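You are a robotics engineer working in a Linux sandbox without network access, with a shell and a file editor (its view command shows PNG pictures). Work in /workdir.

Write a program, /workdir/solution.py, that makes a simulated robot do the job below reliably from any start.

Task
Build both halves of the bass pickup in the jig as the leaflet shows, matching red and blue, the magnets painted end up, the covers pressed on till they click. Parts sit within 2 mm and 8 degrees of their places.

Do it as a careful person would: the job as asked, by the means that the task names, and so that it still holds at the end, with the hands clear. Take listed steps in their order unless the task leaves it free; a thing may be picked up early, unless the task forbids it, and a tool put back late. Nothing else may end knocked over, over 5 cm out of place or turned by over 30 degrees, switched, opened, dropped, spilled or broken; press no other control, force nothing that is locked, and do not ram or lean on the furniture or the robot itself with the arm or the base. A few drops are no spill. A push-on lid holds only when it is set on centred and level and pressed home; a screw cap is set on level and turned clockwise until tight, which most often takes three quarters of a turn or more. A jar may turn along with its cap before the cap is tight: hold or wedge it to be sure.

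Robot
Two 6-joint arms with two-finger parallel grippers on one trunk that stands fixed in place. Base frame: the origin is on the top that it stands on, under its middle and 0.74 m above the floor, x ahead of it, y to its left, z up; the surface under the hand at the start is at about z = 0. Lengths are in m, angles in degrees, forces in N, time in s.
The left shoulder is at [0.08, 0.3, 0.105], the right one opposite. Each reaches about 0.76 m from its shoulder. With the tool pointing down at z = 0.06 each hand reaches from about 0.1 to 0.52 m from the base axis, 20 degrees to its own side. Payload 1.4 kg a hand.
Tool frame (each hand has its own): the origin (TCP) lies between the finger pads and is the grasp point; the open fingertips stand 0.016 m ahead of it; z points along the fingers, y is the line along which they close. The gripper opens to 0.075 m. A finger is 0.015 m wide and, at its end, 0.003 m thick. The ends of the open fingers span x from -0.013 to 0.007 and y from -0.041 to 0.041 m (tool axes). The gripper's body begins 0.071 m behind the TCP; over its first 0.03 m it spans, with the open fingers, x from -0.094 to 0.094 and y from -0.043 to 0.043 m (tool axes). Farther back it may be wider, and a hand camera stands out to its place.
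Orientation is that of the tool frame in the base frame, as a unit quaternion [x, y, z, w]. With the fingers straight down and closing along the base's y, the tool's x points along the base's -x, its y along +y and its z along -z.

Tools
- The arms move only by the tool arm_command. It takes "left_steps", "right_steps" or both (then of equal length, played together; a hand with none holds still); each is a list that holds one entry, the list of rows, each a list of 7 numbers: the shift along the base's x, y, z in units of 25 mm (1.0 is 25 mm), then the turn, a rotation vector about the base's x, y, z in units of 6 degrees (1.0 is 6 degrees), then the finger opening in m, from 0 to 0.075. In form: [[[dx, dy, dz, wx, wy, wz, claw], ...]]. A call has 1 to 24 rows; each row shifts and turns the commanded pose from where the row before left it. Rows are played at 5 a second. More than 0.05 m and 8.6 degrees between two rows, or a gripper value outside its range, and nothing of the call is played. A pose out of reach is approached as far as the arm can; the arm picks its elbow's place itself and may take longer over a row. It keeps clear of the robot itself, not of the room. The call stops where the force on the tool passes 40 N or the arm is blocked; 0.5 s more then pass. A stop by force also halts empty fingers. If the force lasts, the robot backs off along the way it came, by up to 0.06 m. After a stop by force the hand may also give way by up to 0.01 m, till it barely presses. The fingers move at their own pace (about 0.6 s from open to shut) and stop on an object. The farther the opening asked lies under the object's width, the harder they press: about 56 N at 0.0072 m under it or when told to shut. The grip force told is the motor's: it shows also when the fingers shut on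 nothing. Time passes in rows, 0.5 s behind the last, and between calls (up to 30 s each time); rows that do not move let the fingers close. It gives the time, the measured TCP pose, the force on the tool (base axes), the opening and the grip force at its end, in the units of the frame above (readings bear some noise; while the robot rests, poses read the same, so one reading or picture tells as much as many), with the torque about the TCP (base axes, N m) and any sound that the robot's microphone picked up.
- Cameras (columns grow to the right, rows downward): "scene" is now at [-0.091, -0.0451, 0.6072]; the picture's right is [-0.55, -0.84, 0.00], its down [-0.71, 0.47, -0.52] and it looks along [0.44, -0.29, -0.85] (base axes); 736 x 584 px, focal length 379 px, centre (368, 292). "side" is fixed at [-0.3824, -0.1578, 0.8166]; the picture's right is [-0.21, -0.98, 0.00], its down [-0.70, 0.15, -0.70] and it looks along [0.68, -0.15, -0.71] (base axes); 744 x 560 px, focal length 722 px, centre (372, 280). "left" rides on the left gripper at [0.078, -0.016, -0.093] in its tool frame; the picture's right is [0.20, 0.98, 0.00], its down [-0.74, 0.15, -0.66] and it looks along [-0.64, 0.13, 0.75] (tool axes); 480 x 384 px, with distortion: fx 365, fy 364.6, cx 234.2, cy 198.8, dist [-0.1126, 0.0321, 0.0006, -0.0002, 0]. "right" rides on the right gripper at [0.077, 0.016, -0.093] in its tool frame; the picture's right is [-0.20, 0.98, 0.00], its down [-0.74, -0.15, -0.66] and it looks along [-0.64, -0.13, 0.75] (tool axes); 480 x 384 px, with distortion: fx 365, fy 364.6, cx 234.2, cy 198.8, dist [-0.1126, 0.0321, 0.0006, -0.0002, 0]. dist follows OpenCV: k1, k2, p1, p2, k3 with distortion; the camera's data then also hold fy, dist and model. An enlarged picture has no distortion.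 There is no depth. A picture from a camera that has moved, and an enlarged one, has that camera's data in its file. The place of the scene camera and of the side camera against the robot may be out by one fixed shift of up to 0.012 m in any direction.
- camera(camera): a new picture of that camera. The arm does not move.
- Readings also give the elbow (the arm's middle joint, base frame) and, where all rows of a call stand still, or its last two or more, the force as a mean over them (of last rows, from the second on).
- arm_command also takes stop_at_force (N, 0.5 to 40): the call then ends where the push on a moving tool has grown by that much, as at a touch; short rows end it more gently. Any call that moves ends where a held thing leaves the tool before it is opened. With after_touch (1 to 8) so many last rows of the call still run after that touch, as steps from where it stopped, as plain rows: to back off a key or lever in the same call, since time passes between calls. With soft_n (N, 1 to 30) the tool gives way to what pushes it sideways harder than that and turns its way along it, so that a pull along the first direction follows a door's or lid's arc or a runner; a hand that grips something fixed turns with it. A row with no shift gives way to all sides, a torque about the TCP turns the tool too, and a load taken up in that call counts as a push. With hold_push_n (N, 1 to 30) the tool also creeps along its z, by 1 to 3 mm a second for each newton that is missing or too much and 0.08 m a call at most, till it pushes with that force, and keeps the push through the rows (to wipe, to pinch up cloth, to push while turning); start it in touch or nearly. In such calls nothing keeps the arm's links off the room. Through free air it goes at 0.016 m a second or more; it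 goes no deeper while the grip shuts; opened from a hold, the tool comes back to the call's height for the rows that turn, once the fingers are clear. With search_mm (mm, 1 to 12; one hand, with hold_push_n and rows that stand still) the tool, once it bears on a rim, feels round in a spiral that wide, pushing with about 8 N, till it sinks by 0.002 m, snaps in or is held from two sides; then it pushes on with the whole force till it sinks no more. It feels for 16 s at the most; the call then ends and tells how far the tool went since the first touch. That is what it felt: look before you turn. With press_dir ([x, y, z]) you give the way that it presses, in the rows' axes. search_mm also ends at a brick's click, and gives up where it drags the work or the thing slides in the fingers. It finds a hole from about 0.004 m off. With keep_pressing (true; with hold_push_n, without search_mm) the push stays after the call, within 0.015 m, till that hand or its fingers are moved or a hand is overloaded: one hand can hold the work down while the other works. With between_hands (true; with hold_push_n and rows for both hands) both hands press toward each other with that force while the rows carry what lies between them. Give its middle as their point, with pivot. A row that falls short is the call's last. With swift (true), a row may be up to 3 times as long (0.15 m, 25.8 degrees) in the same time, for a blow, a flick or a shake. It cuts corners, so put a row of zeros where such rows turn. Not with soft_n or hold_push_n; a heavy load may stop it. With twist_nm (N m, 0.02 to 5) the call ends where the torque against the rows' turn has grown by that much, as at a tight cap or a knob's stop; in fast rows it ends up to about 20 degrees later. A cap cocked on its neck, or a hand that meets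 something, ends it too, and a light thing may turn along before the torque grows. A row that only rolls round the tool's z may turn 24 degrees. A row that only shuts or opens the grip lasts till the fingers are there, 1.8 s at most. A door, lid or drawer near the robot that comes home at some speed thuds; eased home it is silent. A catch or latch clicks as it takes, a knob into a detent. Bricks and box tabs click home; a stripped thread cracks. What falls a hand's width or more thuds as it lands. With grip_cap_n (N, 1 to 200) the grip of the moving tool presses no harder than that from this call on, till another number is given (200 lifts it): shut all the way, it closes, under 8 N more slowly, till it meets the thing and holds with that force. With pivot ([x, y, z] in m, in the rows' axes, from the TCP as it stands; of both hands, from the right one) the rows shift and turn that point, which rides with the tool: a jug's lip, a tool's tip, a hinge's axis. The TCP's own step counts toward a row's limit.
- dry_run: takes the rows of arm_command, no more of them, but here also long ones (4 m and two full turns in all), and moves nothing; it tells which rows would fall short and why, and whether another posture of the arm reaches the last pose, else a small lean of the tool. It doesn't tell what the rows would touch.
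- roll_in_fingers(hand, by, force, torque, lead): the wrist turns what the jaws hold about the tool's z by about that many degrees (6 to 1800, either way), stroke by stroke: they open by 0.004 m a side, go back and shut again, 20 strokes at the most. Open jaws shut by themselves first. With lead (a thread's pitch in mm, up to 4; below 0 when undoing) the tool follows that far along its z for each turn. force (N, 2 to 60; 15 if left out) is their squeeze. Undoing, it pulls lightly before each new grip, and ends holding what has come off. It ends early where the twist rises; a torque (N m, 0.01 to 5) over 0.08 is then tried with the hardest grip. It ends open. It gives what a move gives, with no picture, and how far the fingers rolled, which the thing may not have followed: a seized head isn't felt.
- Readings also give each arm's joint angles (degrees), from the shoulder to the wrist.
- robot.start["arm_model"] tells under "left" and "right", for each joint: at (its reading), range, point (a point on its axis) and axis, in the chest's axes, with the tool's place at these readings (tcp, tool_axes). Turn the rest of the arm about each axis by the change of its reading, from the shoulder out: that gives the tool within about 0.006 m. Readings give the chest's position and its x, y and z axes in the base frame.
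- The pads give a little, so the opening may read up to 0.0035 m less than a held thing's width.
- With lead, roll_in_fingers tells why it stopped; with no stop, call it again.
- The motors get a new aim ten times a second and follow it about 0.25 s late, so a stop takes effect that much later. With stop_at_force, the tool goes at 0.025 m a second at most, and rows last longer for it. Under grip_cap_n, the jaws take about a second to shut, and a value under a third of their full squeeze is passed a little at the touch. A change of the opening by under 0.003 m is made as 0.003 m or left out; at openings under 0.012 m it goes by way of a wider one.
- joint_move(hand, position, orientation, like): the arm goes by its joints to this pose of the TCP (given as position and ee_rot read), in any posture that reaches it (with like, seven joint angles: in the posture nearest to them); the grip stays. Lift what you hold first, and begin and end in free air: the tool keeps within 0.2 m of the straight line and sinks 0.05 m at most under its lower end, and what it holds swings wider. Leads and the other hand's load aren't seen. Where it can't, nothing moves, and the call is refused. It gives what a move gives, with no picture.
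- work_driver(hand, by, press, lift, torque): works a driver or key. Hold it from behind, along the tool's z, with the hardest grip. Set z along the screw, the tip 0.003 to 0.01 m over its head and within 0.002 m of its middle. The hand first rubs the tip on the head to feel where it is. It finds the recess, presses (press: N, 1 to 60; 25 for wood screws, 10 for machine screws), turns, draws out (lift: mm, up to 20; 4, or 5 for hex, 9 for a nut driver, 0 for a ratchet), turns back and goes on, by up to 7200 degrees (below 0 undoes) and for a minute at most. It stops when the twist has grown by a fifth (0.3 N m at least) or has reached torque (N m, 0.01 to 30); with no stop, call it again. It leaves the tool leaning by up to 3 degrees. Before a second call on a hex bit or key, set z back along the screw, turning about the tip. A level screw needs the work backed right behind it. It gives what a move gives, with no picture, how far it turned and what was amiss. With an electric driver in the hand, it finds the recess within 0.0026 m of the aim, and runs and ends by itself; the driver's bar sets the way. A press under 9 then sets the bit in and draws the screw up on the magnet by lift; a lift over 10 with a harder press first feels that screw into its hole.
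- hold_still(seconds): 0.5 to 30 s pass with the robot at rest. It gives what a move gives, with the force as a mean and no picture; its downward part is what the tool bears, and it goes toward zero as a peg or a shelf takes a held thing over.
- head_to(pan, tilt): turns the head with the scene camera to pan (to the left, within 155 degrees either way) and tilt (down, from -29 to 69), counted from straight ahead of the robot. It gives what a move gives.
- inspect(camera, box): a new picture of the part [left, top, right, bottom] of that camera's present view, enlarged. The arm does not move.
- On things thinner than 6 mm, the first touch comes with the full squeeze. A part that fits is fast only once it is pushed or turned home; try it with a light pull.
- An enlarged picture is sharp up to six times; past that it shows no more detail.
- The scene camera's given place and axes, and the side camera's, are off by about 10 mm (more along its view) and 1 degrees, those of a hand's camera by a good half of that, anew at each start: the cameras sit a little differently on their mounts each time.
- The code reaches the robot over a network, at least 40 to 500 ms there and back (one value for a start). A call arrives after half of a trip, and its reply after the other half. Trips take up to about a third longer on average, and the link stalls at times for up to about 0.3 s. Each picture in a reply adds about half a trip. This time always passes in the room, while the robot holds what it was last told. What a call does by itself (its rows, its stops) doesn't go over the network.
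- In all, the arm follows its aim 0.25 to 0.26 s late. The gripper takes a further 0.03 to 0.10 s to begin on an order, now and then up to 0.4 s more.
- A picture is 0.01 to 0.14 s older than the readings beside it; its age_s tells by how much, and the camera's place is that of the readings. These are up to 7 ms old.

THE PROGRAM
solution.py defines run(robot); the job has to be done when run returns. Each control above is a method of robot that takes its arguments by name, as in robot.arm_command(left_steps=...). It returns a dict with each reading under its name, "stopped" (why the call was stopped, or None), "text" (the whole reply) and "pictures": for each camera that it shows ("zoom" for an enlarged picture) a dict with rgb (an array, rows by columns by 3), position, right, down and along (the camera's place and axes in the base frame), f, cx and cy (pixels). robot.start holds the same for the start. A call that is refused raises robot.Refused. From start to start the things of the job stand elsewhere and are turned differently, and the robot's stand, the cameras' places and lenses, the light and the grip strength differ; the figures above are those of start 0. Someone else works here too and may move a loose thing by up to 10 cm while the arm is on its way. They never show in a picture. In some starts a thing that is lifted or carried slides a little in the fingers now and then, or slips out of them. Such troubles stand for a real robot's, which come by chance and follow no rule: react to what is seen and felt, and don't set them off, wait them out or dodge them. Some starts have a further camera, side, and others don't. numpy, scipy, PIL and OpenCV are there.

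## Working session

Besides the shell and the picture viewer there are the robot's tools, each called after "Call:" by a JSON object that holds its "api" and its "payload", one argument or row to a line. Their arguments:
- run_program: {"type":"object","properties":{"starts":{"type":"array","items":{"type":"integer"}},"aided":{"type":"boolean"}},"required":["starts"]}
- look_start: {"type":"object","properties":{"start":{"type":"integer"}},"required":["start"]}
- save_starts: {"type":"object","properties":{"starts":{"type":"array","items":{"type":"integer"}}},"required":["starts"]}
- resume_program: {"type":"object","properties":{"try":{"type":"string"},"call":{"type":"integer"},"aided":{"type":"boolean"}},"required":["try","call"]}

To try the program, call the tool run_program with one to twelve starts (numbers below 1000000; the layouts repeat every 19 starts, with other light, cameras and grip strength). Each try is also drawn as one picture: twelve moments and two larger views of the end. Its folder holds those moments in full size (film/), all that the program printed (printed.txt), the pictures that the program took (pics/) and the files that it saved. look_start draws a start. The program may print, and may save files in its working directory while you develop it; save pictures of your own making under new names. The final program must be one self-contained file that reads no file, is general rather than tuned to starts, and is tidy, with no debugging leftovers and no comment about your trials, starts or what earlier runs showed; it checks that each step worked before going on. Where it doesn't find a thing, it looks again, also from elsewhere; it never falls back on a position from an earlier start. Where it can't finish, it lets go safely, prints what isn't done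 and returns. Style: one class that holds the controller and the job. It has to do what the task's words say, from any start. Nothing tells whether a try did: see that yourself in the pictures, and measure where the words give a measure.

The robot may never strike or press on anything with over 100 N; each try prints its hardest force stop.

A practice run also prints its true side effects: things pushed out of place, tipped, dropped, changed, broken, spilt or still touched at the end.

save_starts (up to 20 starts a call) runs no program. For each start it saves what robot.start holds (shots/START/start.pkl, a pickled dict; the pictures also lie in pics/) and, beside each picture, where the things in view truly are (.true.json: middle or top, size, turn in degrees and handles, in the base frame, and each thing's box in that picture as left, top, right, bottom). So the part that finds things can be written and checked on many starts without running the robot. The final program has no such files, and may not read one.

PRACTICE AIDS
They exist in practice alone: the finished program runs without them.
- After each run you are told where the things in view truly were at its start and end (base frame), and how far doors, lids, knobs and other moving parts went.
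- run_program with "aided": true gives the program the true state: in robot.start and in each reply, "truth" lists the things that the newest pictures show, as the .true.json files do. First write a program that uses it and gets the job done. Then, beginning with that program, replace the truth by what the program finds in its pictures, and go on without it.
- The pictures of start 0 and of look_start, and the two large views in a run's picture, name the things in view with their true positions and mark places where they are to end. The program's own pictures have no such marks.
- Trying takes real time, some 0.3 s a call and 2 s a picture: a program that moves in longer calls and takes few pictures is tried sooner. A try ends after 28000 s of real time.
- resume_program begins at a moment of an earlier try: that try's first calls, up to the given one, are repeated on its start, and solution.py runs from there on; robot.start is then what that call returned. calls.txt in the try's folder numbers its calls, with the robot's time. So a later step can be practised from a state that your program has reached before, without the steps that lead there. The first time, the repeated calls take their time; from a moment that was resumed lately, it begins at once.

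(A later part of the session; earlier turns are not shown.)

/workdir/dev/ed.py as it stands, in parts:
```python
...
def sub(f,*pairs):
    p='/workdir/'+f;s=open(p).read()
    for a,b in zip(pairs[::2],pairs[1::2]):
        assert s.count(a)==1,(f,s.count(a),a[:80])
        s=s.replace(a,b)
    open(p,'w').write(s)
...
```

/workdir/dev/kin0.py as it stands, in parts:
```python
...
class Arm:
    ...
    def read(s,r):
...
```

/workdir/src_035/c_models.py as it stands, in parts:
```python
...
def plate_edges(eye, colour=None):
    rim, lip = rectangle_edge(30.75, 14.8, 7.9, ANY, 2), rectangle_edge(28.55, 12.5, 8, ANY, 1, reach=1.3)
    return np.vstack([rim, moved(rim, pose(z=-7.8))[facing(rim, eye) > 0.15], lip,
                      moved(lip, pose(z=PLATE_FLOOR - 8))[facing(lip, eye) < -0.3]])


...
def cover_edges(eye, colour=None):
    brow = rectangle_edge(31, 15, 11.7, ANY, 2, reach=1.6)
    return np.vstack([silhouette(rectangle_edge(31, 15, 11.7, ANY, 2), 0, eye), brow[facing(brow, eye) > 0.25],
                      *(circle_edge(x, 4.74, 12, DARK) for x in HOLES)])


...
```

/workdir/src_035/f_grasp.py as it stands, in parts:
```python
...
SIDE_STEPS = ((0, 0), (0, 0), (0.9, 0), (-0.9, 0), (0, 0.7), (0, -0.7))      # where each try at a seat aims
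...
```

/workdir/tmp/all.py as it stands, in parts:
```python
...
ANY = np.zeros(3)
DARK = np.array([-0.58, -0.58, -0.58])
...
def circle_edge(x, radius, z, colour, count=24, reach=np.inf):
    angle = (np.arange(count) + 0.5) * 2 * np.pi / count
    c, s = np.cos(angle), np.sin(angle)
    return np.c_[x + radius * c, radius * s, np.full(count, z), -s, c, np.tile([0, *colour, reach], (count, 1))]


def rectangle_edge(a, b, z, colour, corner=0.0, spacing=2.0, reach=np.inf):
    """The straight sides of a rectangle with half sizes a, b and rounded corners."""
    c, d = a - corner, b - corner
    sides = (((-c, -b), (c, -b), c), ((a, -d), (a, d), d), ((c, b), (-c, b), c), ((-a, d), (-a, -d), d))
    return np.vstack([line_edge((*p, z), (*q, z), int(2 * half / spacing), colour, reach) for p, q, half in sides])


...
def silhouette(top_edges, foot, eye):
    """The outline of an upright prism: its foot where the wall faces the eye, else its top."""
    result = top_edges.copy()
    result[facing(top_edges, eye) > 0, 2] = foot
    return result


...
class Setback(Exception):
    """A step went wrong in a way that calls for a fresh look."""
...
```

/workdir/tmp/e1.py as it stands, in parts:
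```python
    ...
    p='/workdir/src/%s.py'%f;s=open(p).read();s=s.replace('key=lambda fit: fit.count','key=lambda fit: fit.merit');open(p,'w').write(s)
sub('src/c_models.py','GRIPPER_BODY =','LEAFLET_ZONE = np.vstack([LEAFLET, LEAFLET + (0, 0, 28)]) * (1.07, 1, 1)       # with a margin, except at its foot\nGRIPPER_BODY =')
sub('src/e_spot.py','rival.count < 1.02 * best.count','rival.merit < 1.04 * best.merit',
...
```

```bash
cd /workdir && cat src/p_job.py src/z_run.py
```

```text
    # ------------------------------------------------------------ handling parts

    def hover(self, thing, seat):
        """Brings an open hand over a thing, and returns the plan for taking it."""
        for leeway in (1.0, 0.4):
            refused = []
            for plan in self.plans(thing, seat, self.arms):
                if not any(other.arm is plan.arm and apart(other.tool, plan.tool) < 3 for other in refused):
                    self.engage(plan.arm)
                    plan.arm.opening, plan.leeway = float(plan.opening), leeway
                    if self.travel(plan.arm, thing.pose @ plan.tool, CARRY_HEIGHT, leeway):
                        return plan
                    refused.append(plan)
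        self.give_up_on(thing, "is out of the hands' reach")

    def aim(self, thing, seat):
        """Hovers over a thing till the plan for it still holds after a look from near, and returns that plan."""
        for needed in np.linspace(0.5, -SQUEEZE, 5):
            plan = self.hover(thing, seat)
            arm, planned = plan.arm, thing.pose @ plan.tool
            self.note(self.look(arm), self.fingers(arm))
            self.relocate(arm, thing, 5)
            tool = thing.pose @ plan.tool
            if (thing.kind == plan.kind and apart(planned, tool) < 50
                    and self.room_for(plan, thing, self.obstacles(arm, thing), 40) > needed
                    and self.first_refused(arm, postures_round(posture_for(arm, tool), plan.leeway)) is None):
                return plan
        raise Setback(f"there is no sure way to take the {thing.kind}")

    def pick(self, thing, seat):
        """Takes a loose thing and lifts it."""
        plan = self.aim(thing, seat)
        arm, planned = plan.arm, thing.pose @ plan.tool
        self.shunned.append(planned)
        self.settle(arm, withdrawn(planned, 15), 3)
        self.relocate(arm, thing, 2)
        if thing.kind != plan.kind or apart(planned, thing.pose @ plan.tool) > 40:
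            raise Setback(f"the {thing.kind} lies otherwise than it seemed")
        self.settle(arm, raised(thing.pose @ plan.tool, 3 * (thing.kind == "fallen magnet" and thing.pose[2, 3] > 8)))
        if thing.kind == "fallen magnet":       # so low that the fingertips have to feel for what it lies on
            self.set_fingers(arm, plan.width + 8)
            self.touch_down(arm, 4)
            thing.pose[2, 3] = (self.tool(arm) @ plan.hold)[2, 3] + TIP_HEIGHTS[thing.kind]
        self.set_fingers(arm, 0, grip_cap_n=GRIP)
        if not -4 < arm.gap - plan.width < 1.5:
            raise Setback(f"the fingers missed the {thing.kind}")
        self.forget(thing)
        self.shunned.pop()
        miss = coordinates(inv(self.tool(arm)) @ thing.pose @ inv(plan.hold))
        arm.load, arm.hold = thing, pose(*miss * (1, 0, 1, 0, 1, 0)) @ plan.hold      # the pads centre and square it
        if plan.use == "stand up":
            thing.kind, arm.hold = "magnet", arm.hold @ FALLEN
        self.rise(arm, CARRY_HEIGHT)
        return plan

    def let_go(self, arm):
        arm.load = None
        self.set_fingers(arm, min(arm.gap + 12, 75))
        self.rise(arm, max(30, 80 - self.tool(arm)[2, 3]))

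    def put_down(self, arm, seat):
        """Sets the load down where it can be taken well."""
        self.measure_hold(arm)
        for goal in islice(self.free_spots(arm, seat), 20):
            if not self.travel(arm, goal @ inv(arm.hold), CARRY_HEIGHT):
                continue
            self.measure_hold(arm)
            self.note(self.look(arm), self.fingers(arm) + [grown(body_of(arm.load), 3)])
            if self.room_for_load(arm, goal) > 2:
                self.settle(arm, raised(goal, 5) @ inv(arm.hold), 1.5)
                self.touch_down(arm)
                arm.load.pose = levelled(self.tool(arm) @ arm.hold, 0)
                self.loose.append(arm.load)
                self.let_go(arm)
                return
        raise Setback(f"there is no room to set the {arm.load.kind} down")

    def riders(self, thing):
        """The loose magnets that rest on a thing."""
        return [other for other in self.loose if "magnet" in other.kind and thing.kind in FLOORS
                and rests_on(other.pose[:3, 3], thing, 0)]

    def clear(self, thing):
        """Takes the magnets that rest on a thing off to the table."""
        for rider in self.riders(thing):
            self.put_down(self.pick(rider, None).arm, None)

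    def fetch(self, seat):
        """Gets a part for the seat into the builder's hand, held so that it can go in."""
        def bother(thing):
            return norm(thing.pose[:2, 3] - seat_pose(seat, self.jig)[:2, 3]) + 2000 * max(0, 1.45 - thing.trust)

        for _ in range(6):
            if not self.stock(sort_of(seat)):
                self.search(sort_of(seat))
            thing = min(self.stock(sort_of(seat)), key=bother)
            self.clear(thing)
            plan = self.pick(thing, seat)
            if plan.direct:
                return
            self.put_down(plan.arm, seat)
        raise Setback(f"the {seat.kind} could not be taken in a way that fits the jig")

    def insert(self, seat):
        """Guides the builder's load into its seat, measuring both in the same pictures, and lets go of it."""
        arm, load, depth = self.builder, self.builder.load, ENTRY_DEPTHS[seat.kind]
        goal, jig = self.approach(seat, arm.hold, self.tall_obstacles(arm)), self.jig
        if goal is None or not self.travel(arm, goal @ inv(arm.hold), max(depth + 22, CARRY_HEIGHT - goal[2, 3])):
            raise Setback(f"the {seat.kind} can't be brought to the jig as it is held")
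        seat.visited = True

        def miss():
            load.pose = self.tool(arm) @ arm.hold
            return coordinates(inv(goal) @ load.pose)

        def measure(thorough=False):
            nonlocal goal, jig
            view = self.look(arm, apply(jig, (*NESTS[seat.half], 28)), 130 if thorough else 110)
            if (thorough or seat.kind != "magnet") and not self.measure_hold(arm, None if thorough else view):
                raise Setback(f"the {seat.kind} is not to be made out in the fingers")
            miss()
            jig = self.measure_jig(arm, view, jig, load, thorough)
            if seat.kind == "magnet":
                self.measure_seated(view, jig, seat.base, self.fingers(arm) + [body_of(load)])
            goal = turned_like(seat.kind, seat_pose(seat, jig), load.pose)
            return miss()

        for failures, side in enumerate(SIDE_STEPS):
            measure(thorough=True)
            for _ in range(3):
                self.straight(arm, raised(goal, depth + 3.5) @ inv(arm.hold), 0.3)
                if abs(miss()[2] - depth - 3.5) < 2 and np.abs(miss()[3:]).max() < 1.2 * DEG:
                    break
            for _ in range(4 if failures else 2):
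                measure()
                if not self.trim(arm, arm.hold, raised(goal, depth) @ pose(*side), (np.inf, 0.35, 0.35, 0.35)):
                    break
            self.nudge(arm, self.tool(arm) @ arm.hold, raised(goal, depth - 3.5), (0, np.inf, np.inf, np.inf),
                       speed=0.06, free=False)
            if miss()[2] < depth - 1 or norm(miss()[:2] - side) < 1.2:
                self.straight(arm, raised(goal, 3 if seat.kind == "magnet" else -3) @ inv(arm.hold), 0.15, free=False)
            left = measure()
            if left[2] < SEATED[seat.kind] and norm(left[:2]) < 2.5 and norm(left[3:5]) < 4 * DEG:
                self.let_go(arm)
                return
            if seat.kind == "magnet":       # it stands on the coil, which tells its distance from the camera
                load.pose[:3, 3] = at_height((self.tool(arm) @ arm.mount)[:3, 3], load.pose[:3, 3], goal[2, 3] + depth)
                arm.hold = inv(self.tool(arm)) @ load.pose
            self.rise(arm, depth + 8 - miss()[2])
        raise Setback(f"the {seat.kind} would not go in")

    def revisit(self, seat):
        """Brings the builder's empty hand back over a seat."""
        arm = self.builder
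        self.engage(arm)
        arm.opening = 42.0
        for tilt in (0, 10, 18):
            hold = inv(pose(z=20, ry=-tilt * DEG) @ pose(z=FINGERTIP) @ DOWN)
            goal = self.approach(seat, hold, self.tall_obstacles(arm))
            if goal is not None and self.travel(arm, goal @ inv(hold), 25):
                return
        raise Setback("the hand can't be brought over the jig")

    def seated_part(self, seat):
        """The part that the hand's camera shows in the seat, or None. One that lies askew counts as loose."""
        arm, part = self.builder, make_thing(seat.kind, seat.colour, seat_pose(seat, np.eye(4)))
        for thing in self.stock(sort_of(seat)):
            if norm((thing.pose - self.jig @ part.pose)[:2, 3]) < SIZES[seat.kind][1]:
                self.forget(thing)
        if seat.kind == "cover" and self.clicks > seat.clicks:
            return part
        view = self.look(arm, apply(self.jig, (*NESTS[seat.half], 28)), 120)
        jig = self.measure_jig(arm, view, self.jig, make_thing(seat.kind, None, self.jig @ part.pose), True)
        if seat.kind == "magnet":
            coil = self.measure_seated(view, jig, seat.base, self.fingers(arm) + [body_of(part, jig)])
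            if coil.share > 0.7 and len(metal_on(view, coil, self.fingers(arm))) > METAL_AREA:
                self.note(view, self.fingers(arm), sort_of(seat))
                self.outdated = not self.riders(make_thing("coil", None, coil.pose))
                raise Setback("a magnet lies on the coil")
            mouth = raised(seat_pose(seat, jig), SIZES["coil"][2])
            return part if hole_is_empty(view, mouth, self.fingers(arm)) is False else None
        level = self.measure_seated(view, jig, part, self.fingers(arm))
        blockers = self.fingers(arm) + bracket_bodies(jig) + [body_of(other, jig) for other in self.built]
        free = fit_thing(view, make_thing(seat.kind, seat.colour, level.pose), (2, 3, 3, 2), 1.5, blockers)
        proud = apply(inv(level.pose), corners_of(make_thing(seat.kind, None, free.pose)))[::2, 2].max()
        if free.share > max(0.6, level.share + 0.08) and free.merit > 1.2 * level.merit and proud > SEATED[seat.kind] + 0.6:
            self.loose.append(make_thing(seat.kind, seat.colour, free.pose))
            return None
        return part if level.share > 0.55 or (free.share > 0.65 and apart(level.pose, free.pose) < 8) else None

    def press(self, seat, place):
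        """Presses with both fingertips on a cover, at that place along it, until it clicks or the force is high."""
        arm, hold = self.builder, inv(pose(place + 1, 0, SIZES["cover"][2] + FINGERTIP) @ DOWN)
        goal = turned_like("cover", seat_pose(seat, self.jig), self.tool(arm) @ hold)
        arm.opening = 16.0
        self.settle(arm, raised(goal, 14) @ inv(hold), 2)
        view = self.look(arm, goal[:3, 3], 110)
        jig = self.measure_jig(arm, view, self.jig, make_thing("cover", None, raised(goal, 1)), True)
        goal = turned_like("cover", seat_pose(seat, jig), goal)
        self.settle(arm, raised(goal, 6) @ inv(hold))
        self.nudge(arm, self.tool(arm), goal @ inv(hold), 0.5, speed=0.08, free=False)
        rest, lead = arm.command, -jacobian(arm, links(arm, arm.angles), apply(goal, (place, 0, 0)))[2] / STIFFNESS
        for push in range(4, 45, 4):
            self.play(arm, [rest + lead * force for force in (push - 2, push, push, push)])
            if self.clicks > seat.clicks or arm.force[2] > 33:
                break
        self.play(arm, [rest + lead * force for force in np.linspace(push, 0, 6)])
        self.rise(arm, 30)

    def recover(self):
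        """Brings the arms back to a known state, empty or with the load lifted."""
        for arm in self.arms:
            if is_parked(arm):
                continue
            self.regain(arm)
            if arm.opening == 0 and (arm.load is None or arm.gap < 3):
                arm.load, self.outdated = None, self.outdated or arm.load is not None
                self.set_fingers(arm, min(arm.gap + 12, 75))
            if self.tool(arm)[2, 3] < 75:
                self.rise(arm, 85 - self.tool(arm)[2, 3])

    def persist(self, step, *arguments, attempts=10):
        """Does a step, and begins it anew after each setback."""
        for attempt in range(attempts):
            try:
                if attempt:
                    self.recover()
                return step(*arguments)
            except (Setback, self.robot.Refused) as setback:
                print(f"Setback: {setback}")
        raise Failure("there were too many setbacks")

    # ------------------------------------------------------------ the job

    def prepare(self):
        self.search()
        self.builder = min(self.arms, key=lambda arm: norm(arm.points[0, :2] - self.jig[:2, 3]))
        self.calibrate(self.builder)
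        if not self.builder.sightings:
            raise Setback("the hand's camera does not show the jig")

    def unload(self, seat=None):
        for arm in self.arms:
            if arm.load is not None:
                self.put_down(arm, seat if seat and sort_of(arm.load) == sort_of(seat) else None)

    def fill(self, seat):
        """Puts a part into the seat, going on from wherever a setback has left that, and returns the part."""
        self.unload(seat)
        sort, part = sort_of(seat), None
        if self.outdated:
            self.dropped.add(sort)
            self.search(sort)
            self.outdated = False
        if seat.kind == "magnet":
            self.clear(make_thing("coil", None, self.jig @ seat.base.pose))
        if seat.visited or (seat.kind == "magnet" and sort in self.dropped and self.lacks(sort)):
            self.revisit(seat)
            part, seat.visited = self.seated_part(seat), False
        if part is None:
            self.fetch(seat)
            self.insert(seat)
            part = self.seated_part(seat)
        if part is not None and seat.kind == "cover":
            for place in (0, 8, -8):
                if self.clicks == seat.clicks:
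                    self.press(seat, place)
            if self.clicks == seat.clicks:
                seat.visited = False
                self.loose.append(make_thing("cover", None, raised(self.jig @ part.pose, 1)))
                raise Setback("the cover did not click")
        if part is None:
            self.outdated = self.lacks(sort)
            raise Setback(f"the {seat.kind} is not in its place")
        return part

    def install(self, kind, colour, half, base, offset):
        """Puts one part into its seat, at that offset from the base part or the jig."""
        seat = SimpleNamespace(kind=kind, colour=colour, half=half, base=base, offset=offset,
                               visited=False, clicks=self.clicks)
        self.built.append(self.persist(self.fill, seat))
        return self.built[-1]

    def build(self):
        """The leaflet's steps, in its order."""
        self.persist(self.prepare)
        plates = {half: self.install("plate", None, half, None, pose(*NESTS[half], JIG_TOP)) for half in NESTS}
        coils = {half: self.install("coil", half, half, plates[half], pose(z=PLATE_FLOOR)) for half in NESTS}
        for half in NESTS:
            for x in HOLES:
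                self.install("magnet", half, half, coils[half], pose(x))
        for half in NESTS:
            self.install("cover", None, half, coils[half], pose(z=SIZES["plate"][2] - PLATE_FLOOR))

    def stand_down(self):
        """Sets down what is still held, if need be right under the hand, and takes the hands clear."""
        try:
            self.unload()
        except Setback:
            self.recover()
        for arm in self.arms:
            if arm.load is not None:
                self.touch_down(arm, 50)
                self.let_go(arm)
            self.park(arm)

    def run(self):
        try:
            self.build()
        except Failure as failure:
            built = [part.kind for part in self.built]
            missing = [f"{count - built.count(kind)} {kind}(s)" for kind, count in PART_COUNTS.items()
                       if built.count(kind) < count]
            print(f"Not done, because {failure}. Still to go in: {', '.join(missing)}.")
            with suppress(Setback, self.robot.Refused):
                self.recover()
        try:
            self.persist(self.stand_down, attempts=3)
        except Failure:
            print("The hands could not be taken clear.")


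def run(robot):
    PickupBuilder(robot).run()
```

```bash
cd /workdir && grep -n "SIDE_STEPS" src/*.py && sed -n 1,60p src/f_grasp.py && awk 'length>124 {print FILENAME": "FNR": "length}' src/*.py && cat dev/ed.py && cat dev/mk.sh
```

```text
src/f_grasp.py:10:SIDE_STEPS = ((0, 0), (0, 0), (0.9, 0), (-0.9, 0), (0, 0.7), (0, -0.7))      # where each try at a seat aims
src/p_job.py:129:        for failures, side in enumerate(SIDE_STEPS):


# ---------------------------------------------------------------- ways to take a part

TILTS = (0, 10, -10, 18, -20, 27, -30, 35, 41, 44, 47, 50)
TIP_HEIGHTS = {"plate": 2.5, "coil": 7.0, "magnet": 11.0, "cover": 4.0,
               "fallen magnet": 0.5}                                         # of the fingertips over the underside
ENTRY_DEPTHS = {"plate": BRACKET_HEIGHT, "coil": 5.0, "magnet": 14.0, "cover": 9.0}
SEATED = {"plate": 1.5, "coil": 1.8, "magnet": 10.8, "cover": 5.5}           # how high over its seat it may be let go
SIDE_STEPS = ((0, 0), (0, 0), (0.9, 0), (-0.9, 0), (0, 0.7), (0, -0.7))      # where each try at a seat aims
GRIP = 30.0
CARRY_HEIGHT = 52.0
RELAY_COST = 60.0
SQUEEZE = 3.0               # how far the fingers may seem to overlap a neighbour where there is no other way


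def make_grasps(tips, tilt, width, use, cost):
    """Grasps that end with the fingertips there, the hand leaning about them toward its camera's side.

    They come with a wide or a narrow opening and, for cramped places, off-centre or askew, which the pads set right.
    """
    tool, slack = pose(ry=-tilt * DEG) @ pose(1, 0, FINGERTIP) @ DOWN, min(75 - width, 30) / 2 - 3
    ways, cost = [(22, pose(), 0), (12, pose(), 5)], cost + 0.6 * abs(tilt) + 3 * max(0, tilt - 41)
    ways += [(30, pose(y=side * slack), 120) for side in (1, -1) if width > 20]
    ways += [(30, pose(rz=side * 20 * DEG), 140) for side in (1, -1) if 20 < width < 40]
    return [SimpleNamespace(tool=tips @ offset @ tool, hold=inv(tips @ tool), width=width, opening=min(width + play, 75),
                            use=use, cost=cost + extra) for play, offset, extra in ways]


def grasps(thing):
    """The ways to take a thing: the tool's pose against it, its pose in the shut hand, width, opening, use and cost.

    A grasp serves to insert the thing, to stand it up, or only to move it to a better place.
    """
    half_length, half_width, _ = SIZES[thing.kind]
    if thing.kind == "magnet":
        for turn, (tilt, shift) in product(range(0, 360, 15), [*product(TILTS, [0]), *product((0, 10), (3.2, -3.2))]):
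            yield from make_grasps(pose(rz=turn * DEG) @ pose(shift, 0, TIP_HEIGHTS["magnet"]), tilt, 2 * half_width,
                                   "insert" if -10 <= tilt <= 18 else "move", 10 * abs(shift))
        return
    fallen, lowest = thing.kind == "fallen magnet", corners_of(thing)[:, 2].min()
    for turn, tilt in product((0, 90, 180, 270), TILTS + (-38,) * fallen):
        lengthwise = turn % 180 == 90
        across, along = ((0,), (0, 4.5, -3)) if fallen else ((0, -6, 6, -18, 18, -24), (0, -7))
        for shift in along if lengthwise else across:
            tips = pose(2.5 * (fallen and not lengthwise), rz=turn * DEG) @ pose(
                shift, 0, TIP_HEIGHTS[thing.kind] + 6 * np.sin(abs(tilt) * DEG))
            use, cost = "move", abs(shift) + 15 * lengthwise + RELAY_COST * fallen
            if fallen and (turn, tilt) in ((0, -38), (180, 41)) and lowest < JIG_TOP + 8:
                use, cost = "stand up", -25
            elif -10 <= tilt <= 18 and abs(shift) < 8 and not lengthwise and not fallen:
                use = "insert"
            for grasp in make_grasps(tips, tilt, 2 * (half_length if lengthwise else half_width), use, cost):
                hand = apply(thing.pose @ grasp.tool, np.vstack([*finger_bodies(grasp.opening), GRIPPER_BODY]))
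                if lean(thing.pose) < DEG or hand[:, 2].min() > lowest - 2:
                    yield grasp


def under_camera(arm, tool):
    """The gap between the hand's camera and the table."""
src/d_arm.py: 122: 126
src/d_arm.py: 201: 126
src/n_look.py: 159: 125
src/n_look.py: 169: 126
src/n_look.py: 220: 125
import sys
def sub(f,*pairs):
    p='/workdir/'+f;s=open(p).read()
    for a,b in zip(pairs[::2],pairs[1::2]):
        assert s.count(a)==1,(f,s.count(a),a[:80])
        s=s.replace(a,b)
    open(p,'w').write(s)
def fn(f,name,new):
    """replace the whole function or method"""
    import re
    p='/workdir/'+f;L=open(p).read().split('\n')
    I=[i for i,l in enumerate(L) if re.match(r'(    )?def %s\('%name,l)];assert len(I)==1,(f,name,I)
    i=I[0];ind=len(L[i])-len(L[i].lstrip());j=i+1
    while j<len(L) and (not L[j].strip() or len(L[j])-len(L[j].lstrip())>ind): j+=1
    while not L[j-1].strip(): j-=1
    new=new.strip('\n')
    if not new:
        while j<len(L)-1 and not L[j].strip(): j+=1
    open(p,'w').write('\n'.join(L[:i]+(new.split('\n') if new else [])+L[j:]))
cd /workdir && cat src/[a-y]_*.py dev/hooks.py > solution.py && python3 -c "import solution" && wc -l solution.py
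```

```bash
cd /workdir && cat src/m_motion.py && sed -n 1,234p src/n_look.py
```

```text
# ---------------------------------------------------------------- the controller and the job

class Setback(Exception):
    """A step went wrong in a way that calls for a fresh look."""


class Failure(Exception):
    """A step can't be done."""


class PickupBuilder:
    """Finds the parts, and guides each one into its place by the hand's camera."""

    def __init__(self, robot):
        self.robot = robot
        self.arms = [make_arm(robot.start, name) for name in ("left", "right")]
        self.trunk = trunk_bodies(np.zeros(3), self.arms)
        self.jig = self.leaflet = self.builder = None
        self.loose, self.built = [], []     # things on the table; parts in the jig, in its frame
        self.tabletop = []                  # places where things have been seen to stand
        self.mirages = []                   # places where a thing was sought in vain
        self.shunned = []                   # grasps that failed
        self.outdated = False               # a part has gone astray and is still to be sought
        self.dropped = set()                # the sorts of which a part has gone astray
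        self.clicks = 0
        self.corrections = {}               # how the fixed cameras truly sit

    # ------------------------------------------------------------ moving

    def take_reading(self, reply):
        self.clicks += bool(re.search("heard:.*(snap|click)", reply["text"]))
        for arm in self.arms:
            arm.motors = motor_angles(arm, reply)
            arm.angles = arm.motors - gear_play(arm.command - arm.motors) + arm.offset
            arm.gap = reply[arm.name + "_finger_gap"] * 1000
            arm.force = np.array(reply.get(arm.name + "_mean force", reply[arm.name + "_contact_force"]))

    def tool(self, arm):
        return tool_pose(arm, arm.angles)

    def rows(self, arm, commands, split=True):
        """The rows that lead through these joint commands, each with the command that it reaches."""
        result, before, waiting = [], arm.command, list(commands)
        while waiting:
            origin, goal = tool_pose(arm, before), tool_pose(arm, waiting[0])
            shift, turn = goal[:3, 3] - origin[:3, 3], coordinates(goal @ inv(origin))[3:]
            if split and (norm(shift) > 49 or norm(turn) > 8.4 * DEG):
                waiting.insert(0, (before + waiting[0]) / 2)
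            else:
                before = waiting.pop(0)
                result.append((np.r_[shift / 25, turn / (6 * DEG), arm.opening / 1000].tolist(), before))
        return result

    def play(self, arm, commands, **options):
        """Plays joint commands and returns the robot's last reply."""
        rows = self.rows(arm, commands)
        for part in np.array_split(np.arange(len(rows)), -(-len(rows) // 24)):
            reply = self.robot.arm_command(**{arm.name + "_steps": [[rows[i][0] for i in part]]}, **options)
            arm.command = rows[part[-1]][1]
            self.take_reading(reply)
            if reply["stopped"]:
                raise Setback(f"the {arm.name} arm stopped: {reply['stopped']}")
            if "out of reach" in reply["text"]:
                raise Setback(f"the {arm.name} arm could not follow")
            if arm.load is not None and arm.gap < 3:
                raise Setback(f"the {arm.load.kind} slipped out")
        return reply

    def move(self, arm, path, speed=0.8, free=True):
        """Follows a path of postures, leading each joint by as much as friction holds it back."""
        if path is None:
            raise Setback("the way is out of the arm's reach")
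        path = np.array([arm.angles, *path])
        frames = [tool_pose(arm, angles) for angles in path]
        steps = [coordinates(inv(a) @ b) for a, b in zip(frames, frames[1:])]
        marks = np.cumsum([0] + [max(norm(step[:3]) / 45, norm(step[3:]) / (7.5 * DEG), 1e-6) for step in steps])
        stations, stride = [marks[-1]], 0.025
        while stations[0] > stride:
            stations.insert(0, stations[0] - stride)
            stride = min(2.2 * stride, speed, max(0.6 * stations[0], 0.15))
        held, way, commands = path[0].copy(), np.zeros(6), []
        for station in stations:
            angles = np.array([np.interp(station, marks, joint) for joint in path.T])
            moving = np.abs(angles - held) > 0.02 * DEG
            way[moving], held[moving] = np.sign(angles - held)[moving], angles[moving]
            lag = np.where(way > 0, arm.lag[1], arm.lag[-1]) * np.abs(way)
            commands.append(np.where(way != 0, held - arm.offset + lag, arm.command))
        rests = 1 if path[-1, 2] > 32 * DEG else 6      # an outstretched arm comes to rest late
        reply = self.play(arm, commands + [commands[-1]] + [commands[-1] - lag / 2] * rests)
        trailed = commands[-1] + arm.offset - arm.angles
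        if free:
            if (np.abs(trailed) > 4 * DEAD_BAND.clip(DEG)).any():
                raise Setback(f"the {arm.name} arm fell short of its goal")
            for sign, lags in arm.lag.items():
                stuck = sign * (arm.angles - path[0]) < 0.04 * DEG
                change = sign * np.clip(sign * trailed, 0.3 * DEAD_BAND, 1.8 * DEAD_BAND) - lags
                lags += np.where(stuck, 0.9 * change + sign * 0.05 * DEG, 0.35 * change) * (way == sign)
        return reply

    def straight(self, arm, goal, speed=0.45, free=True):
        return self.move(arm, straight_path(arm, arm.angles, goal), speed, free)

    def set_fingers(self, arm, opening, **options):
        arm.opening = float(opening)
        return self.play(arm, [arm.command] * 2, **options)

    def regain(self, arm):
        """Makes the commanded pose known again by sending the arm to where it stands."""
        self.take_reading(self.robot.hold_still(seconds=1.0))
        here, arm.command = tool_pose(arm, arm.motors), arm.motors
        with suppress(self.robot.Refused):
            self.take_reading(self.robot.joint_move(
                hand=arm.name, position=((here[:3, 3] - arm.shift) / 1000).tolist(),
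                orientation=Rotation.from_matrix(here[:3, :3]).as_quat().tolist(),
                like=np.insert(arm.motors / DEG, 2, 0).tolist()))

    def nudge(self, arm, frame, goal, tolerance, **options):
        """Takes a frame that rides on the hand toward the goal by the shoulder and the wrist, which step finest.

        A joint stays still if its share of the way is within its tolerance. Returns whether any moved.
        """
        scale = np.array([1, 1, 1, 30])
        slope = jacobian(arm, links(arm, arm.angles), frame[:3, 3])[np.ix_([0, 1, 2, 5], FINE_JOINTS)] * scale[:, None]
        miss = np.r_[goal[:3, 3] - frame[:3, 3], coordinates(goal @ inv(frame))[5]] * scale
        turns = np.linalg.solve(slope, miss)
        turns[np.abs(turns) * norm(slope, axis=0) < tolerance] = 0
        if turns.any():
            self.move(arm, [arm.angles + np.eye(6)[:, FINE_JOINTS] @ turns], **options)
        return turns.any()

    def trim(self, arm, hold, goal, tolerance):
        """Nudges till the readings put the frame that is held so at the goal. Returns whether that took any."""
        count = 0
        while count < 5 and self.nudge(arm, self.tool(arm) @ hold, goal, tolerance):
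            count += 1
        return count > 0

    def settle(self, arm, goal, tolerance=0.8):
        """Brings the tool to the goal on a straight line, and then closer than friction would leave it."""
        self.straight(arm, goal, 0.4)
        self.trim(arm, np.eye(4), goal, tolerance)

    def touch_down(self, arm, steps=6):
        """Lowers the tool in small steps until it bears lightly on something."""
        goal = self.tool(arm)
        for _ in range(steps):
            goal = raised(goal, -3)
            self.nudge(arm, self.tool(arm), goal, (0, 0.5, 9, 9), speed=0.08, free=False)
            if self.tool(arm)[2, 3] > goal[2, 3] + 3.5:
                break

    def rise(self, arm, height):
        """Lifts the tool; at the end of the arm's reach by the shoulder alone."""
        self.move(arm, rising_path(arm, arm.angles, height) or [arm.angles - np.eye(6)[1] * height / 600], 0.5)

    # ------------------------------------------------------------ looking

    def overview(self, camera):
        """A fixed camera's whole view, pieced together from enlarged pictures."""
        plain = self.robot.camera(camera=camera)["pictures"][camera]
        zoom, size = int(np.ceil(1100 / plain["f"])), np.array(plain["rgb"].shape[1::-1])
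        whole = {key: plain[key] for key in ("position", "right", "down", "along")}
        whole.update({key: zoom * plain[key] for key in ("f", "cx", "cy")}, rgb=cv2.resize(plain["rgb"], zoom * size))
        for tile in np.ndindex(zoom, zoom):
            left, top, right, bottom = np.r_[tile * size // zoom, np.add(tile, 1) * size // zoom].tolist()
            piece = self.robot.inspect(camera=camera, box=[left, top, right, bottom])["pictures"]["zoom"]
            gain, scale = plain["rgb"][top:bottom, left:right].mean() / piece["rgb"].mean(), whole["f"] / piece["f"]
            shift = [whole[key] - 0.5 - scale * (piece[key] - 0.5) for key in ("cx", "cy")]
            cv2.warpAffine(cv2.convertScaleAbs(piece["rgb"], alpha=gain), np.c_[scale * np.eye(2), shift],
                           zoom * size, whole["rgb"], borderMode=cv2.BORDER_TRANSPARENT)
        return make_view(whole)

    def look(self, arm, point=None, span=None):
        """The hand camera's view; given a point, enlarged to that span round it."""
        camera, lens = self.tool(arm) @ arm.mount, arm.lens
        if point is None:
            picture = self.robot.camera(camera=arm.name)["pictures"][arm.name]
        else:
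            seen = apply(inv(camera), point)
            half = lens.size / 2 * min(1, span * lens.focal[0] / max(seen[2], 1) / lens.size[0])
            middle = np.clip(project(lens, seen), half, lens.size - half)
            area = np.r_[middle - half, middle + half].round().astype(int).tolist()
            picture = self.robot.inspect(camera=arm.name, box=area)["pictures"]["zoom"]
        view = make_view(picture)
        view.pose = camera
        return view

    def look_at(self, arm, thing, margin):
        return self.look(arm, corners_of(thing).mean(axis=0), 2.5 * (max(SIZES[thing.kind][0], 9) + margin))

    def fingers(self, arm):
        squeeze = 2.0 if arm.opening == 0 else 0.0
        return [planes(apply(self.tool(arm), corners)) for corners in finger_bodies(arm.gap + squeeze)]

    def fixed_views(self):
        """Views from the head and the side, each set right by where it shows the jig."""
        pan, tilt = self.robot.start["head pan, tilt"]
        for arm in self.arms:
            self.park(arm)
        for camera, turn in (("scene", 0), ("side", 0), ("scene", -50), ("scene", 50)):
            if camera not in self.robot.start["pictures"]:
                continue
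            self.robot.head_to(pan=float(pan + turn), tilt=68.0 if turn else float(tilt))
            view = self.overview(camera)
            seen = spot_jig(view, self.built)
            if seen is not None:
                self.jig = levelled(seen, 0) if self.jig is None else self.jig
                self.corrections[camera] = inv(view.pose) @ self.jig @ inv(seen) @ view.pose
            if camera in self.corrections:
                view.pose = view.pose @ self.corrections[camera]
                leaflet = spot_leaflet(view) if self.leaflet is None or (camera, turn) == ("scene", 0) else None
                self.leaflet = self.leaflet if leaflet is None else leaflet
                yield view, []

    def take_stand(self, arm, tool):
        """Takes the open hand to a pose for a look, if there is ample room. Returns whether it did."""
        posture, arm.opening = posture_for(arm, tool), 75.0
        return (posture is not None and clearance(balls_at(arm, posture, 75), self.obstacles(arm)) > 15
                and self.travel(arm, tool))

    def jig_stands(self, arm):
        """Takes the hand over the jig, turned to one side after another, and yields at each."""
        outward = self.jig[:2, 3] - arm.points[0, :2]
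        short = max(0, norm(outward) - 350)
        for turn in (-40, 40, -20, 20, 0):
            tool = (pose(*self.jig[:2, 3], 115, rz=np.arctan2(outward[1], outward[0]))
                    @ pose(-short, ry=-short / 1200) @ pose(rz=turn * DEG / (1 + short / 60)) @ DOWN)
            if self.take_stand(arm, tool):
                yield

    def jig_views(self):
        """Views from the builder's hand of the jig's surroundings and of its halves."""
        arm = self.builder
        self.engage(arm)
        for _ in islice(self.jig_stands(arm), 2):
            for middle in (None, *(apply(self.jig, (x, -10, 28)) for x, _ in NESTS.values())):
                yield self.look(arm, middle, 125), self.fingers(arm)

    def hand_views(self):
        """Views from both hands as they sweep over the table round the jig."""
        for arm in self.arms:
            for radius, way in ((170, 1), (340, -1)):
                for bearing in np.radians(np.arange(-140, 141, 28)) * way:
                    tool = pose(*arm.points[0, :2], 130, rz=bearing) @ pose(radius, ry=-radius / 4000) @ DOWN
                    if norm(tool[:2, 3] - self.jig[:2, 3]) < 480:
                        self.engage(arm)
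                        if self.take_stand(arm, tool):
                            yield self.look(arm), self.fingers(arm)

    def fixed_things(self):
        """The jig, its labels and the parts in it."""
        labels = [make_thing("label", colour, pose(x, LABEL_ROW, JIG_TOP)) for colour, (x, _) in NESTS.items()]
        return [make_thing(thing.kind, thing.colour, self.jig @ thing.pose)
                for thing in (make_thing("jig", None, np.eye(4)), *labels, *self.built)]

    def note(self, view, blockers, lost=None):
        """Adds the loose things in a view to those that are known, and corrects those that it shows from near."""
        if self.leaflet is not None:
            blockers = blockers + [planes(apply(self.leaflet, LEAFLET_ZONE))]
        unmatched = list(self.loose)
        for thing in spot_things(view, blockers + self.trunk, self.loose, self.fixed_things(), lost):
            place = thing.pose[:3, 3]
            gaps = [norm(other.pose[:3, 3] - place) if sort_of(other) == sort_of(thing) else np.inf for other in unmatched]
            thing.trust -= 0.5 * sum(norm(mirage - place) < 20 for mirage in self.mirages)
            if min(gaps, default=np.inf) > 20:
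                self.loose.append(thing)
                self.tabletop.append(place[:2])
                continue
            known = unmatched.pop(np.argmin(gaps))
            known.trust = max(known.trust, thing.trust)
            if norm(place - view.pose[:3, 3]) < 270 and (thing.kind == known.kind or sort_of(thing) == lost):
                known.kind, known.pose = thing.kind, turned_like(thing.kind, thing.pose, known.pose)

    def forget(self, thing):
        self.loose = [other for other in self.loose if other is not thing]

    def give_up_on(self, thing, reason):
        self.forget(thing)
        self.mirages.append(thing.pose[:3, 3])
        raise Setback(f"the {thing.kind} {reason}")

    def stock(self, sort):
        return [thing for thing in self.loose if sort in (None, sort_of(thing))]

    def lacks(self, sort):
        """Whether a part of this sort is neither built in nor clearly seen."""
        return sum(sort_of(thing) == sort and thing.trust > 1.3 for thing in self.loose + self.built) < SORTS[sort][1]

    def search(self, sort=None):
        """Looks round, from one place after another, until a thing of that sort (else of any) shows clearly."""
        def clear_ones():
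            return sum(thing.trust > 1 for thing in self.stock(sort))

        if sort is not None:            # a part that has dropped on the jig is in the way, so it is sought first
            before = clear_ones()
            for view, blockers in self.jig_views():
                self.note(view, blockers, sort)
            if clear_ones() > before:
                return
        for views in (self.fixed_views, self.hand_views):
            for view, blockers in views():
                self.note(view, blockers, sort)
                if clear_ones():
                    return
            if self.jig is None:
                raise Setback("the jig is nowhere to be seen")
        if not self.stock(sort):
            raise Failure("the part is nowhere to be seen")

    def find_mount(self, arm):
        """Measures where the camera sits on the hand from how it sees the fingers."""
        view = self.look(arm)
        fit = max((fit_around(view, lambda eye: finger_edges(eye, arm.gap), pose(*view.pose[:3, 2] * depth) @ self.tool(arm),
                              [6, 6, 6, 0.4, 0.4, 0.4], (5, 3, 2, 1, 1)) for depth in (0, -9, 9, -18, 18)),
                  key=lambda fit: fit.merit)
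        if fit.share > arm.mount_share:
            arm.mount, arm.mount_share = inv(fit.pose) @ view.pose, fit.share

    def sight_jig(self, arm):
        """Finds the jig in the hand's view, and corrects the arm's model by it."""
        view, blockers = self.look(arm), self.fingers(arm) + [body_of(part, self.jig) for part in self.built]
        steps = (0,) if arm.sightings else (0, -30, 30)
        fit = max((fit_around(view, jig_edges, self.jig @ pose(x, y), [20, 20, 10, 4, 4, 6], (10, 6, 4, 3, 2, 1, 1), blockers)
                   for x in steps for y in steps), key=lambda fit: fit.merit)
        if fit.share > (0.7 if arm is self.builder else 0.53):
            arm.sightings.append((arm.angles - arm.offset, inv(view.pose) @ fit.pose))
            fit_arm(arm, self.jig)

    def calibrate(self, arm):
        """Shows the jig to the hand's camera from two sides."""
        ready, arm.sightings = tool_pose(arm, READY)[:3, 3] - arm.shift, []
        for _ in self.jig_stands(arm):
            if arm.mount_share < 0.8:
                self.find_mount(arm)
            self.sight_jig(arm)
            if len(arm.sightings) == 2:
                break
        if arm is self.builder:         # the robot's own frame lies where the readings place it
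            self.trunk = trunk_bodies((tool_pose(arm, READY + arm.offset)[:3, 3] - ready) * (1, 1, 0), self.arms)

    def relocate(self, arm, thing, doubt):
        """Measures a loose thing that lies within the doubt of where it is noted."""
        view, fixed = self.look_at(arm, thing, 10 + 2 * doubt), self.fixed_things()
        blockers = self.fingers(arm) + [grown(body_of(fixed[0]), -1)]
        fit = fit_loose(view, thing, doubt, blockers, self.loose + fixed, sort_of(thing) in self.dropped)
        if "magnet" in thing.kind and thing.pose[2, 3] > JIG_TOP - 5 and fit.share < 0.8:
            strays = [stray for stray in spot_strays(view, thing.colour, self.fingers(arm), fixed)
                      if norm((stray.pose - thing.pose)[:3, 3]) < 15]
            fit = max(strays, key=lambda stray: stray.share, default=fit)
        if fit.share < 0.55:
            self.give_up_on(thing, "is not where it was")
        thing.kind, thing.pose = fit.kind, turned_like(fit.kind, fit.pose, thing.pose)

    def measure_hold(self, arm, view=None):
        """Measures how the load sits in the fingers, in which it may have slid. Returns whether it was made out."""
        load, fits = arm.load, []
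        load.pose = self.tool(arm) @ arm.hold
        doubts, view = (1, 5) if view else (3, 6), view or self.look_at(arm, load, 8)
        for doubt, tip in zip(doubts, (1.5, 6)):
            if not fits or fits[0].share < 0.6:
                fits.append(fit_thing(view, load, (doubt, doubt, tip, 1), doubt, self.fingers(arm)))
        fit = fits[-1] if fits[-1].merit > 1.3 * fits[0].merit else fits[0]
        if fit.share < 0.35:
            return False
        if "magnet" in load.kind:       # too small for its size to tell its distance
            sight = fit.pose[:3, 3] - view.pose[:3, 3]
            fit.pose[:3, 3] += sight * (norm(load.pose[:3, 3] - view.pose[:3, 3]) / norm(sight) - 1)
        load.pose, arm.hold = fit.pose, inv(self.tool(arm)) @ fit.pose
        return True

    def measure_jig(self, arm, view, jig, newcomer, thorough=False):
        """The jig's pose in a close view, part of which the newcomer may hide."""
        blockers = self.fingers(arm) + [body_of(newcomer)] + [grown(body_of(part, jig), 0.5) for part in self.built]
        fit = (fit_around if thorough else fit_edges)(view, jig_edges, jig, [4, 4, 2, 0.6, 0.6, 1], (3, 2, 1, 0.5), blockers)
        if fit.share < 0.55:
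            if thorough:
                raise Setback("the jig is not to be made out")
            return self.measure_jig(arm, view, jig, newcomer, True)
        return fit.pose

    def measure_seated(self, view, jig, part, blockers):
        """Fits a part that sits in the jig with some play, and notes its pose if it is clear."""
        blockers = blockers + bracket_bodies(jig) + [body_of(other, jig) for other in self.built if other is not part]
        fit = (fit_edges if part.kind == "plate" else fit_around)(
            view, edges_of(part), jig @ part.pose, [0.7, 0.7, 0.1, 0.2, 0.2, 1], (1.2, 0.7, 0.4), blockers)
        if fit.share > 0.7 and fit.merit > 20:
            part.pose = levelled(inv(jig) @ fit.pose, part.pose[2, 3])
        return fit
```

```bash
cd /workdir && cat > tmp/e.py <<'EOF'
exec(open('dev/ed.py').read())
sub('src/c_models.py',
 "rectangle_edge(30.75, 14.8, 7.9, ANY, 2), rectangle_edge(28.55, 12.5, 8, ANY, 1, reach=1.3)",
 "rectangle_edge(30.7, 14.75, 7.9, ANY, 2), rectangle_edge(28.5, 12.45, 8, ANY, 1, reach=1.3)",
 "brow = rectangle_edge(31, 15, 11.7, ANY, 2, reach=1.6)",
 "brow = rectangle_edge(30.93, 14.93, 11.7, ANY, 2, reach=1.6)",
 "silhouette(rectangle_edge(31, 15, 11.7, ANY, 2), 0, eye)",
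 "silhouette(rectangle_edge(30.93, 14.93, 11.7, ANY, 2), 0.07, eye)",
 "circle_edge(x, 4.74, 12, DARK)", "circle_edge(x, 4.72, 12, DARK)")
sub('src/f_grasp.py',
 "SIDE_STEPS = ((0, 0), (0, 0), (0.9, 0), (-0.9, 0), (0, 0.7), (0, -0.7))      # where each try at a seat aims\n", "",
 "def under_camera(arm, tool):",
 '''def side_steps(rounds):
    """Where the tries at a seat aim: at its middle, then round it, and elsewhere after each round that was in vain."""
    turns, radius = np.radians((0, 180, 90, 270)) + 0.6 * rounds, (1, 1.4, 0.6)[rounds % 3]
    return [(0, 0)] * (1 if rounds else 2) + list(radius * np.c_[0.9 * np.cos(turns), 0.7 * np.sin(turns)])


def under_camera(arm, tool):''')
sub('src/p_job.py',
 "enumerate(SIDE_STEPS)", "enumerate(side_steps(seat.rounds))",
 """        raise Setback(f"the {seat.kind} would not go in")""",
 """        seat.rounds += 1
        raise Setback(f"the {seat.kind} would not go in")""",
 "visited=False, clicks=self.clicks)", "visited=False, rounds=0, clicks=self.clicks)",
 "attempts=10", "attempts=15")
EOF
python3 tmp/e.py && sed -n '120,123p;199,202p' src/d_arm.py && sed -n '159p;169,171p;220p' src/n_look.py; awk '{ if (length>120) c++ } END {print c}' src/*.py; python3 dev/lint.py
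```

```text
def postures_round(angles, leeway):
    """Postures that the commands may pass through while they lead the joints to these angles."""
    return [angles + leeway * DEAD_BAND * (swing, lift, bend, bend, 0, 0) for bend, swing, lift in product((1, -1), repeat=3)]

    feet = [arm.points[0] * (1, 1, 0) for arm in arms]
    return ([column(origin + foot, origin + head, radius) for foot, head, radius in post]
            + [column(foot, foot + (0, 0, 165), 56) for foot in feet] + [planes(foot + box(36, 100, 0, 20)) for foot in feet])

        fit = max((fit_around(view, lambda eye: finger_edges(eye, arm.gap), pose(*view.pose[:3, 2] * depth) @ self.tool(arm),
        fit = max((fit_around(view, jig_edges, self.jig @ pose(x, y), [20, 20, 10, 4, 4, 6], (10, 6, 4, 3, 2, 1, 1), blockers)
                   for x in steps for y in steps), key=lambda fit: fit.merit)
        if fit.share > (0.7 if arm is self.builder else 0.53):
        fit = (fit_around if thorough else fit_edges)(view, jig_edges, jig, [4, 4, 2, 0.6, 0.6, 1], (3, 2, 1, 0.5), blockers)
15
unused local leaflet_edges eye
unused local measure goal
1868 lines; longest 126 ; over 125: 3
```

```bash
cd /workdir && for f in src/*.py; do awk -v f=$f 'length>120 {print f":"FNR":"$0}' $f; done
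```

```text
src/c_models.py:155:    return np.array([(x, y, 0, 0) for x in np.linspace(-half_length, half_length, 7) for y in (-half_width, half_width)])
src/d_arm.py:122:    return [angles + leeway * DEAD_BAND * (swing, lift, bend, bend, 0, 0) for bend, swing, lift in product((1, -1), repeat=3)]
src/d_arm.py:201:            + [column(foot, foot + (0, 0, 165), 56) for foot in feet] + [planes(foot + box(36, 100, 0, 20)) for foot in feet])
src/e_spot.py:39:    return SimpleNamespace(points=points, eye=eye, masks={name: np.float32(mask & seen) for name, mask in masks.items()})
src/e_spot.py:120:    colours, seen = np.log(sample(view.rgb, pixels[None])[0] + 6), in_picture(view, pixels) & ~hidden(points, blockers, eye)
src/e_spot.py:182:    return np.mean((across - ahead) / (across + ahead + 6), axis=1) * bare * painted(PAINT_MIDDLES[magnet.kind], 1.7).all(1)
src/e_spot.py:256:        fit = max(fit, *(fit_thing(view, make_thing(kind, thing.colour, raised(thing.pose, rise)), spread, doubt, blockers)
src/e_spot.py:284:            taken += [body_of(other) for other in known if (kind, other.kind) == ("plate", "cover") and other.trust > 1.4]
src/e_spot.py:288:            fit = fit_loose(view, make_thing(kind, colour, guess), 2.5 if small else 4, blockers, supports, dropped, False)
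src/f_grasp.py:25:    return [SimpleNamespace(tool=tips @ offset @ tool, hold=inv(tips @ tool), width=width, opening=min(width + play, 75),
src/n_look.py:109:            gaps = [norm(other.pose[:3, 3] - place) if sort_of(other) == sort_of(thing) else np.inf for other in unmatched]
src/n_look.py:159:        fit = max((fit_around(view, lambda eye: finger_edges(eye, arm.gap), pose(*view.pose[:3, 2] * depth) @ self.tool(arm),
src/n_look.py:169:        fit = max((fit_around(view, jig_edges, self.jig @ pose(x, y), [20, 20, 10, 4, 4, 6], (10, 6, 4, 3, 2, 1, 1), blockers)
src/n_look.py:220:        fit = (fit_around if thorough else fit_edges)(view, jig_edges, jig, [4, 4, 2, 0.6, 0.6, 1], (3, 2, 1, 0.5), blockers)
src/p_job.py:188:        if free.share > max(0.6, level.share + 0.08) and free.merit > 1.2 * level.merit and proud > SEATED[seat.kind] + 0.6:
```

```bash
cd /workdir && sed -n '255,258p;283,289p' src/e_spot.py && sed -n '25,26p' src/f_grasp.py
```

```text
    if lean(view.pose @ DOWN) > 70 * DEG:
        fit = max(fit, *(fit_thing(view, make_thing(kind, thing.colour, raised(thing.pose, rise)), spread, doubt, blockers)
                         for rise in (-7, -3.5, 3.5, 7)), key=lambda fit: fit.merit)
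    if (sure or dropped) and fit.share < 0.75 and fit.in_sight > 0.4:
                      if (other.colour == colour if colour else kind in (other.kind, "holder"))]
            taken += [body_of(other) for other in known if (kind, other.kind) == ("plate", "cover") and other.trust > 1.4]
            if hidden(top, blockers, chart.eye)[0] or hidden(at_height(chart.eye, top, 0), taken, chart.eye, 2)[0]:
                continue
            guess[:3, 3] = top[0] - (0, 0, height)
            fit = fit_loose(view, make_thing(kind, colour, guess), 2.5 if small else 4, blockers, supports, dropped, False)
            if fit.share > max(0.55, 1.15 - score) and fit.in_sight > 0.4:
    return [SimpleNamespace(tool=tips @ offset @ tool, hold=inv(tips @ tool), width=width, opening=min(width + play, 75),
                            use=use, cost=cost + extra) for play, offset, extra in ways]
```

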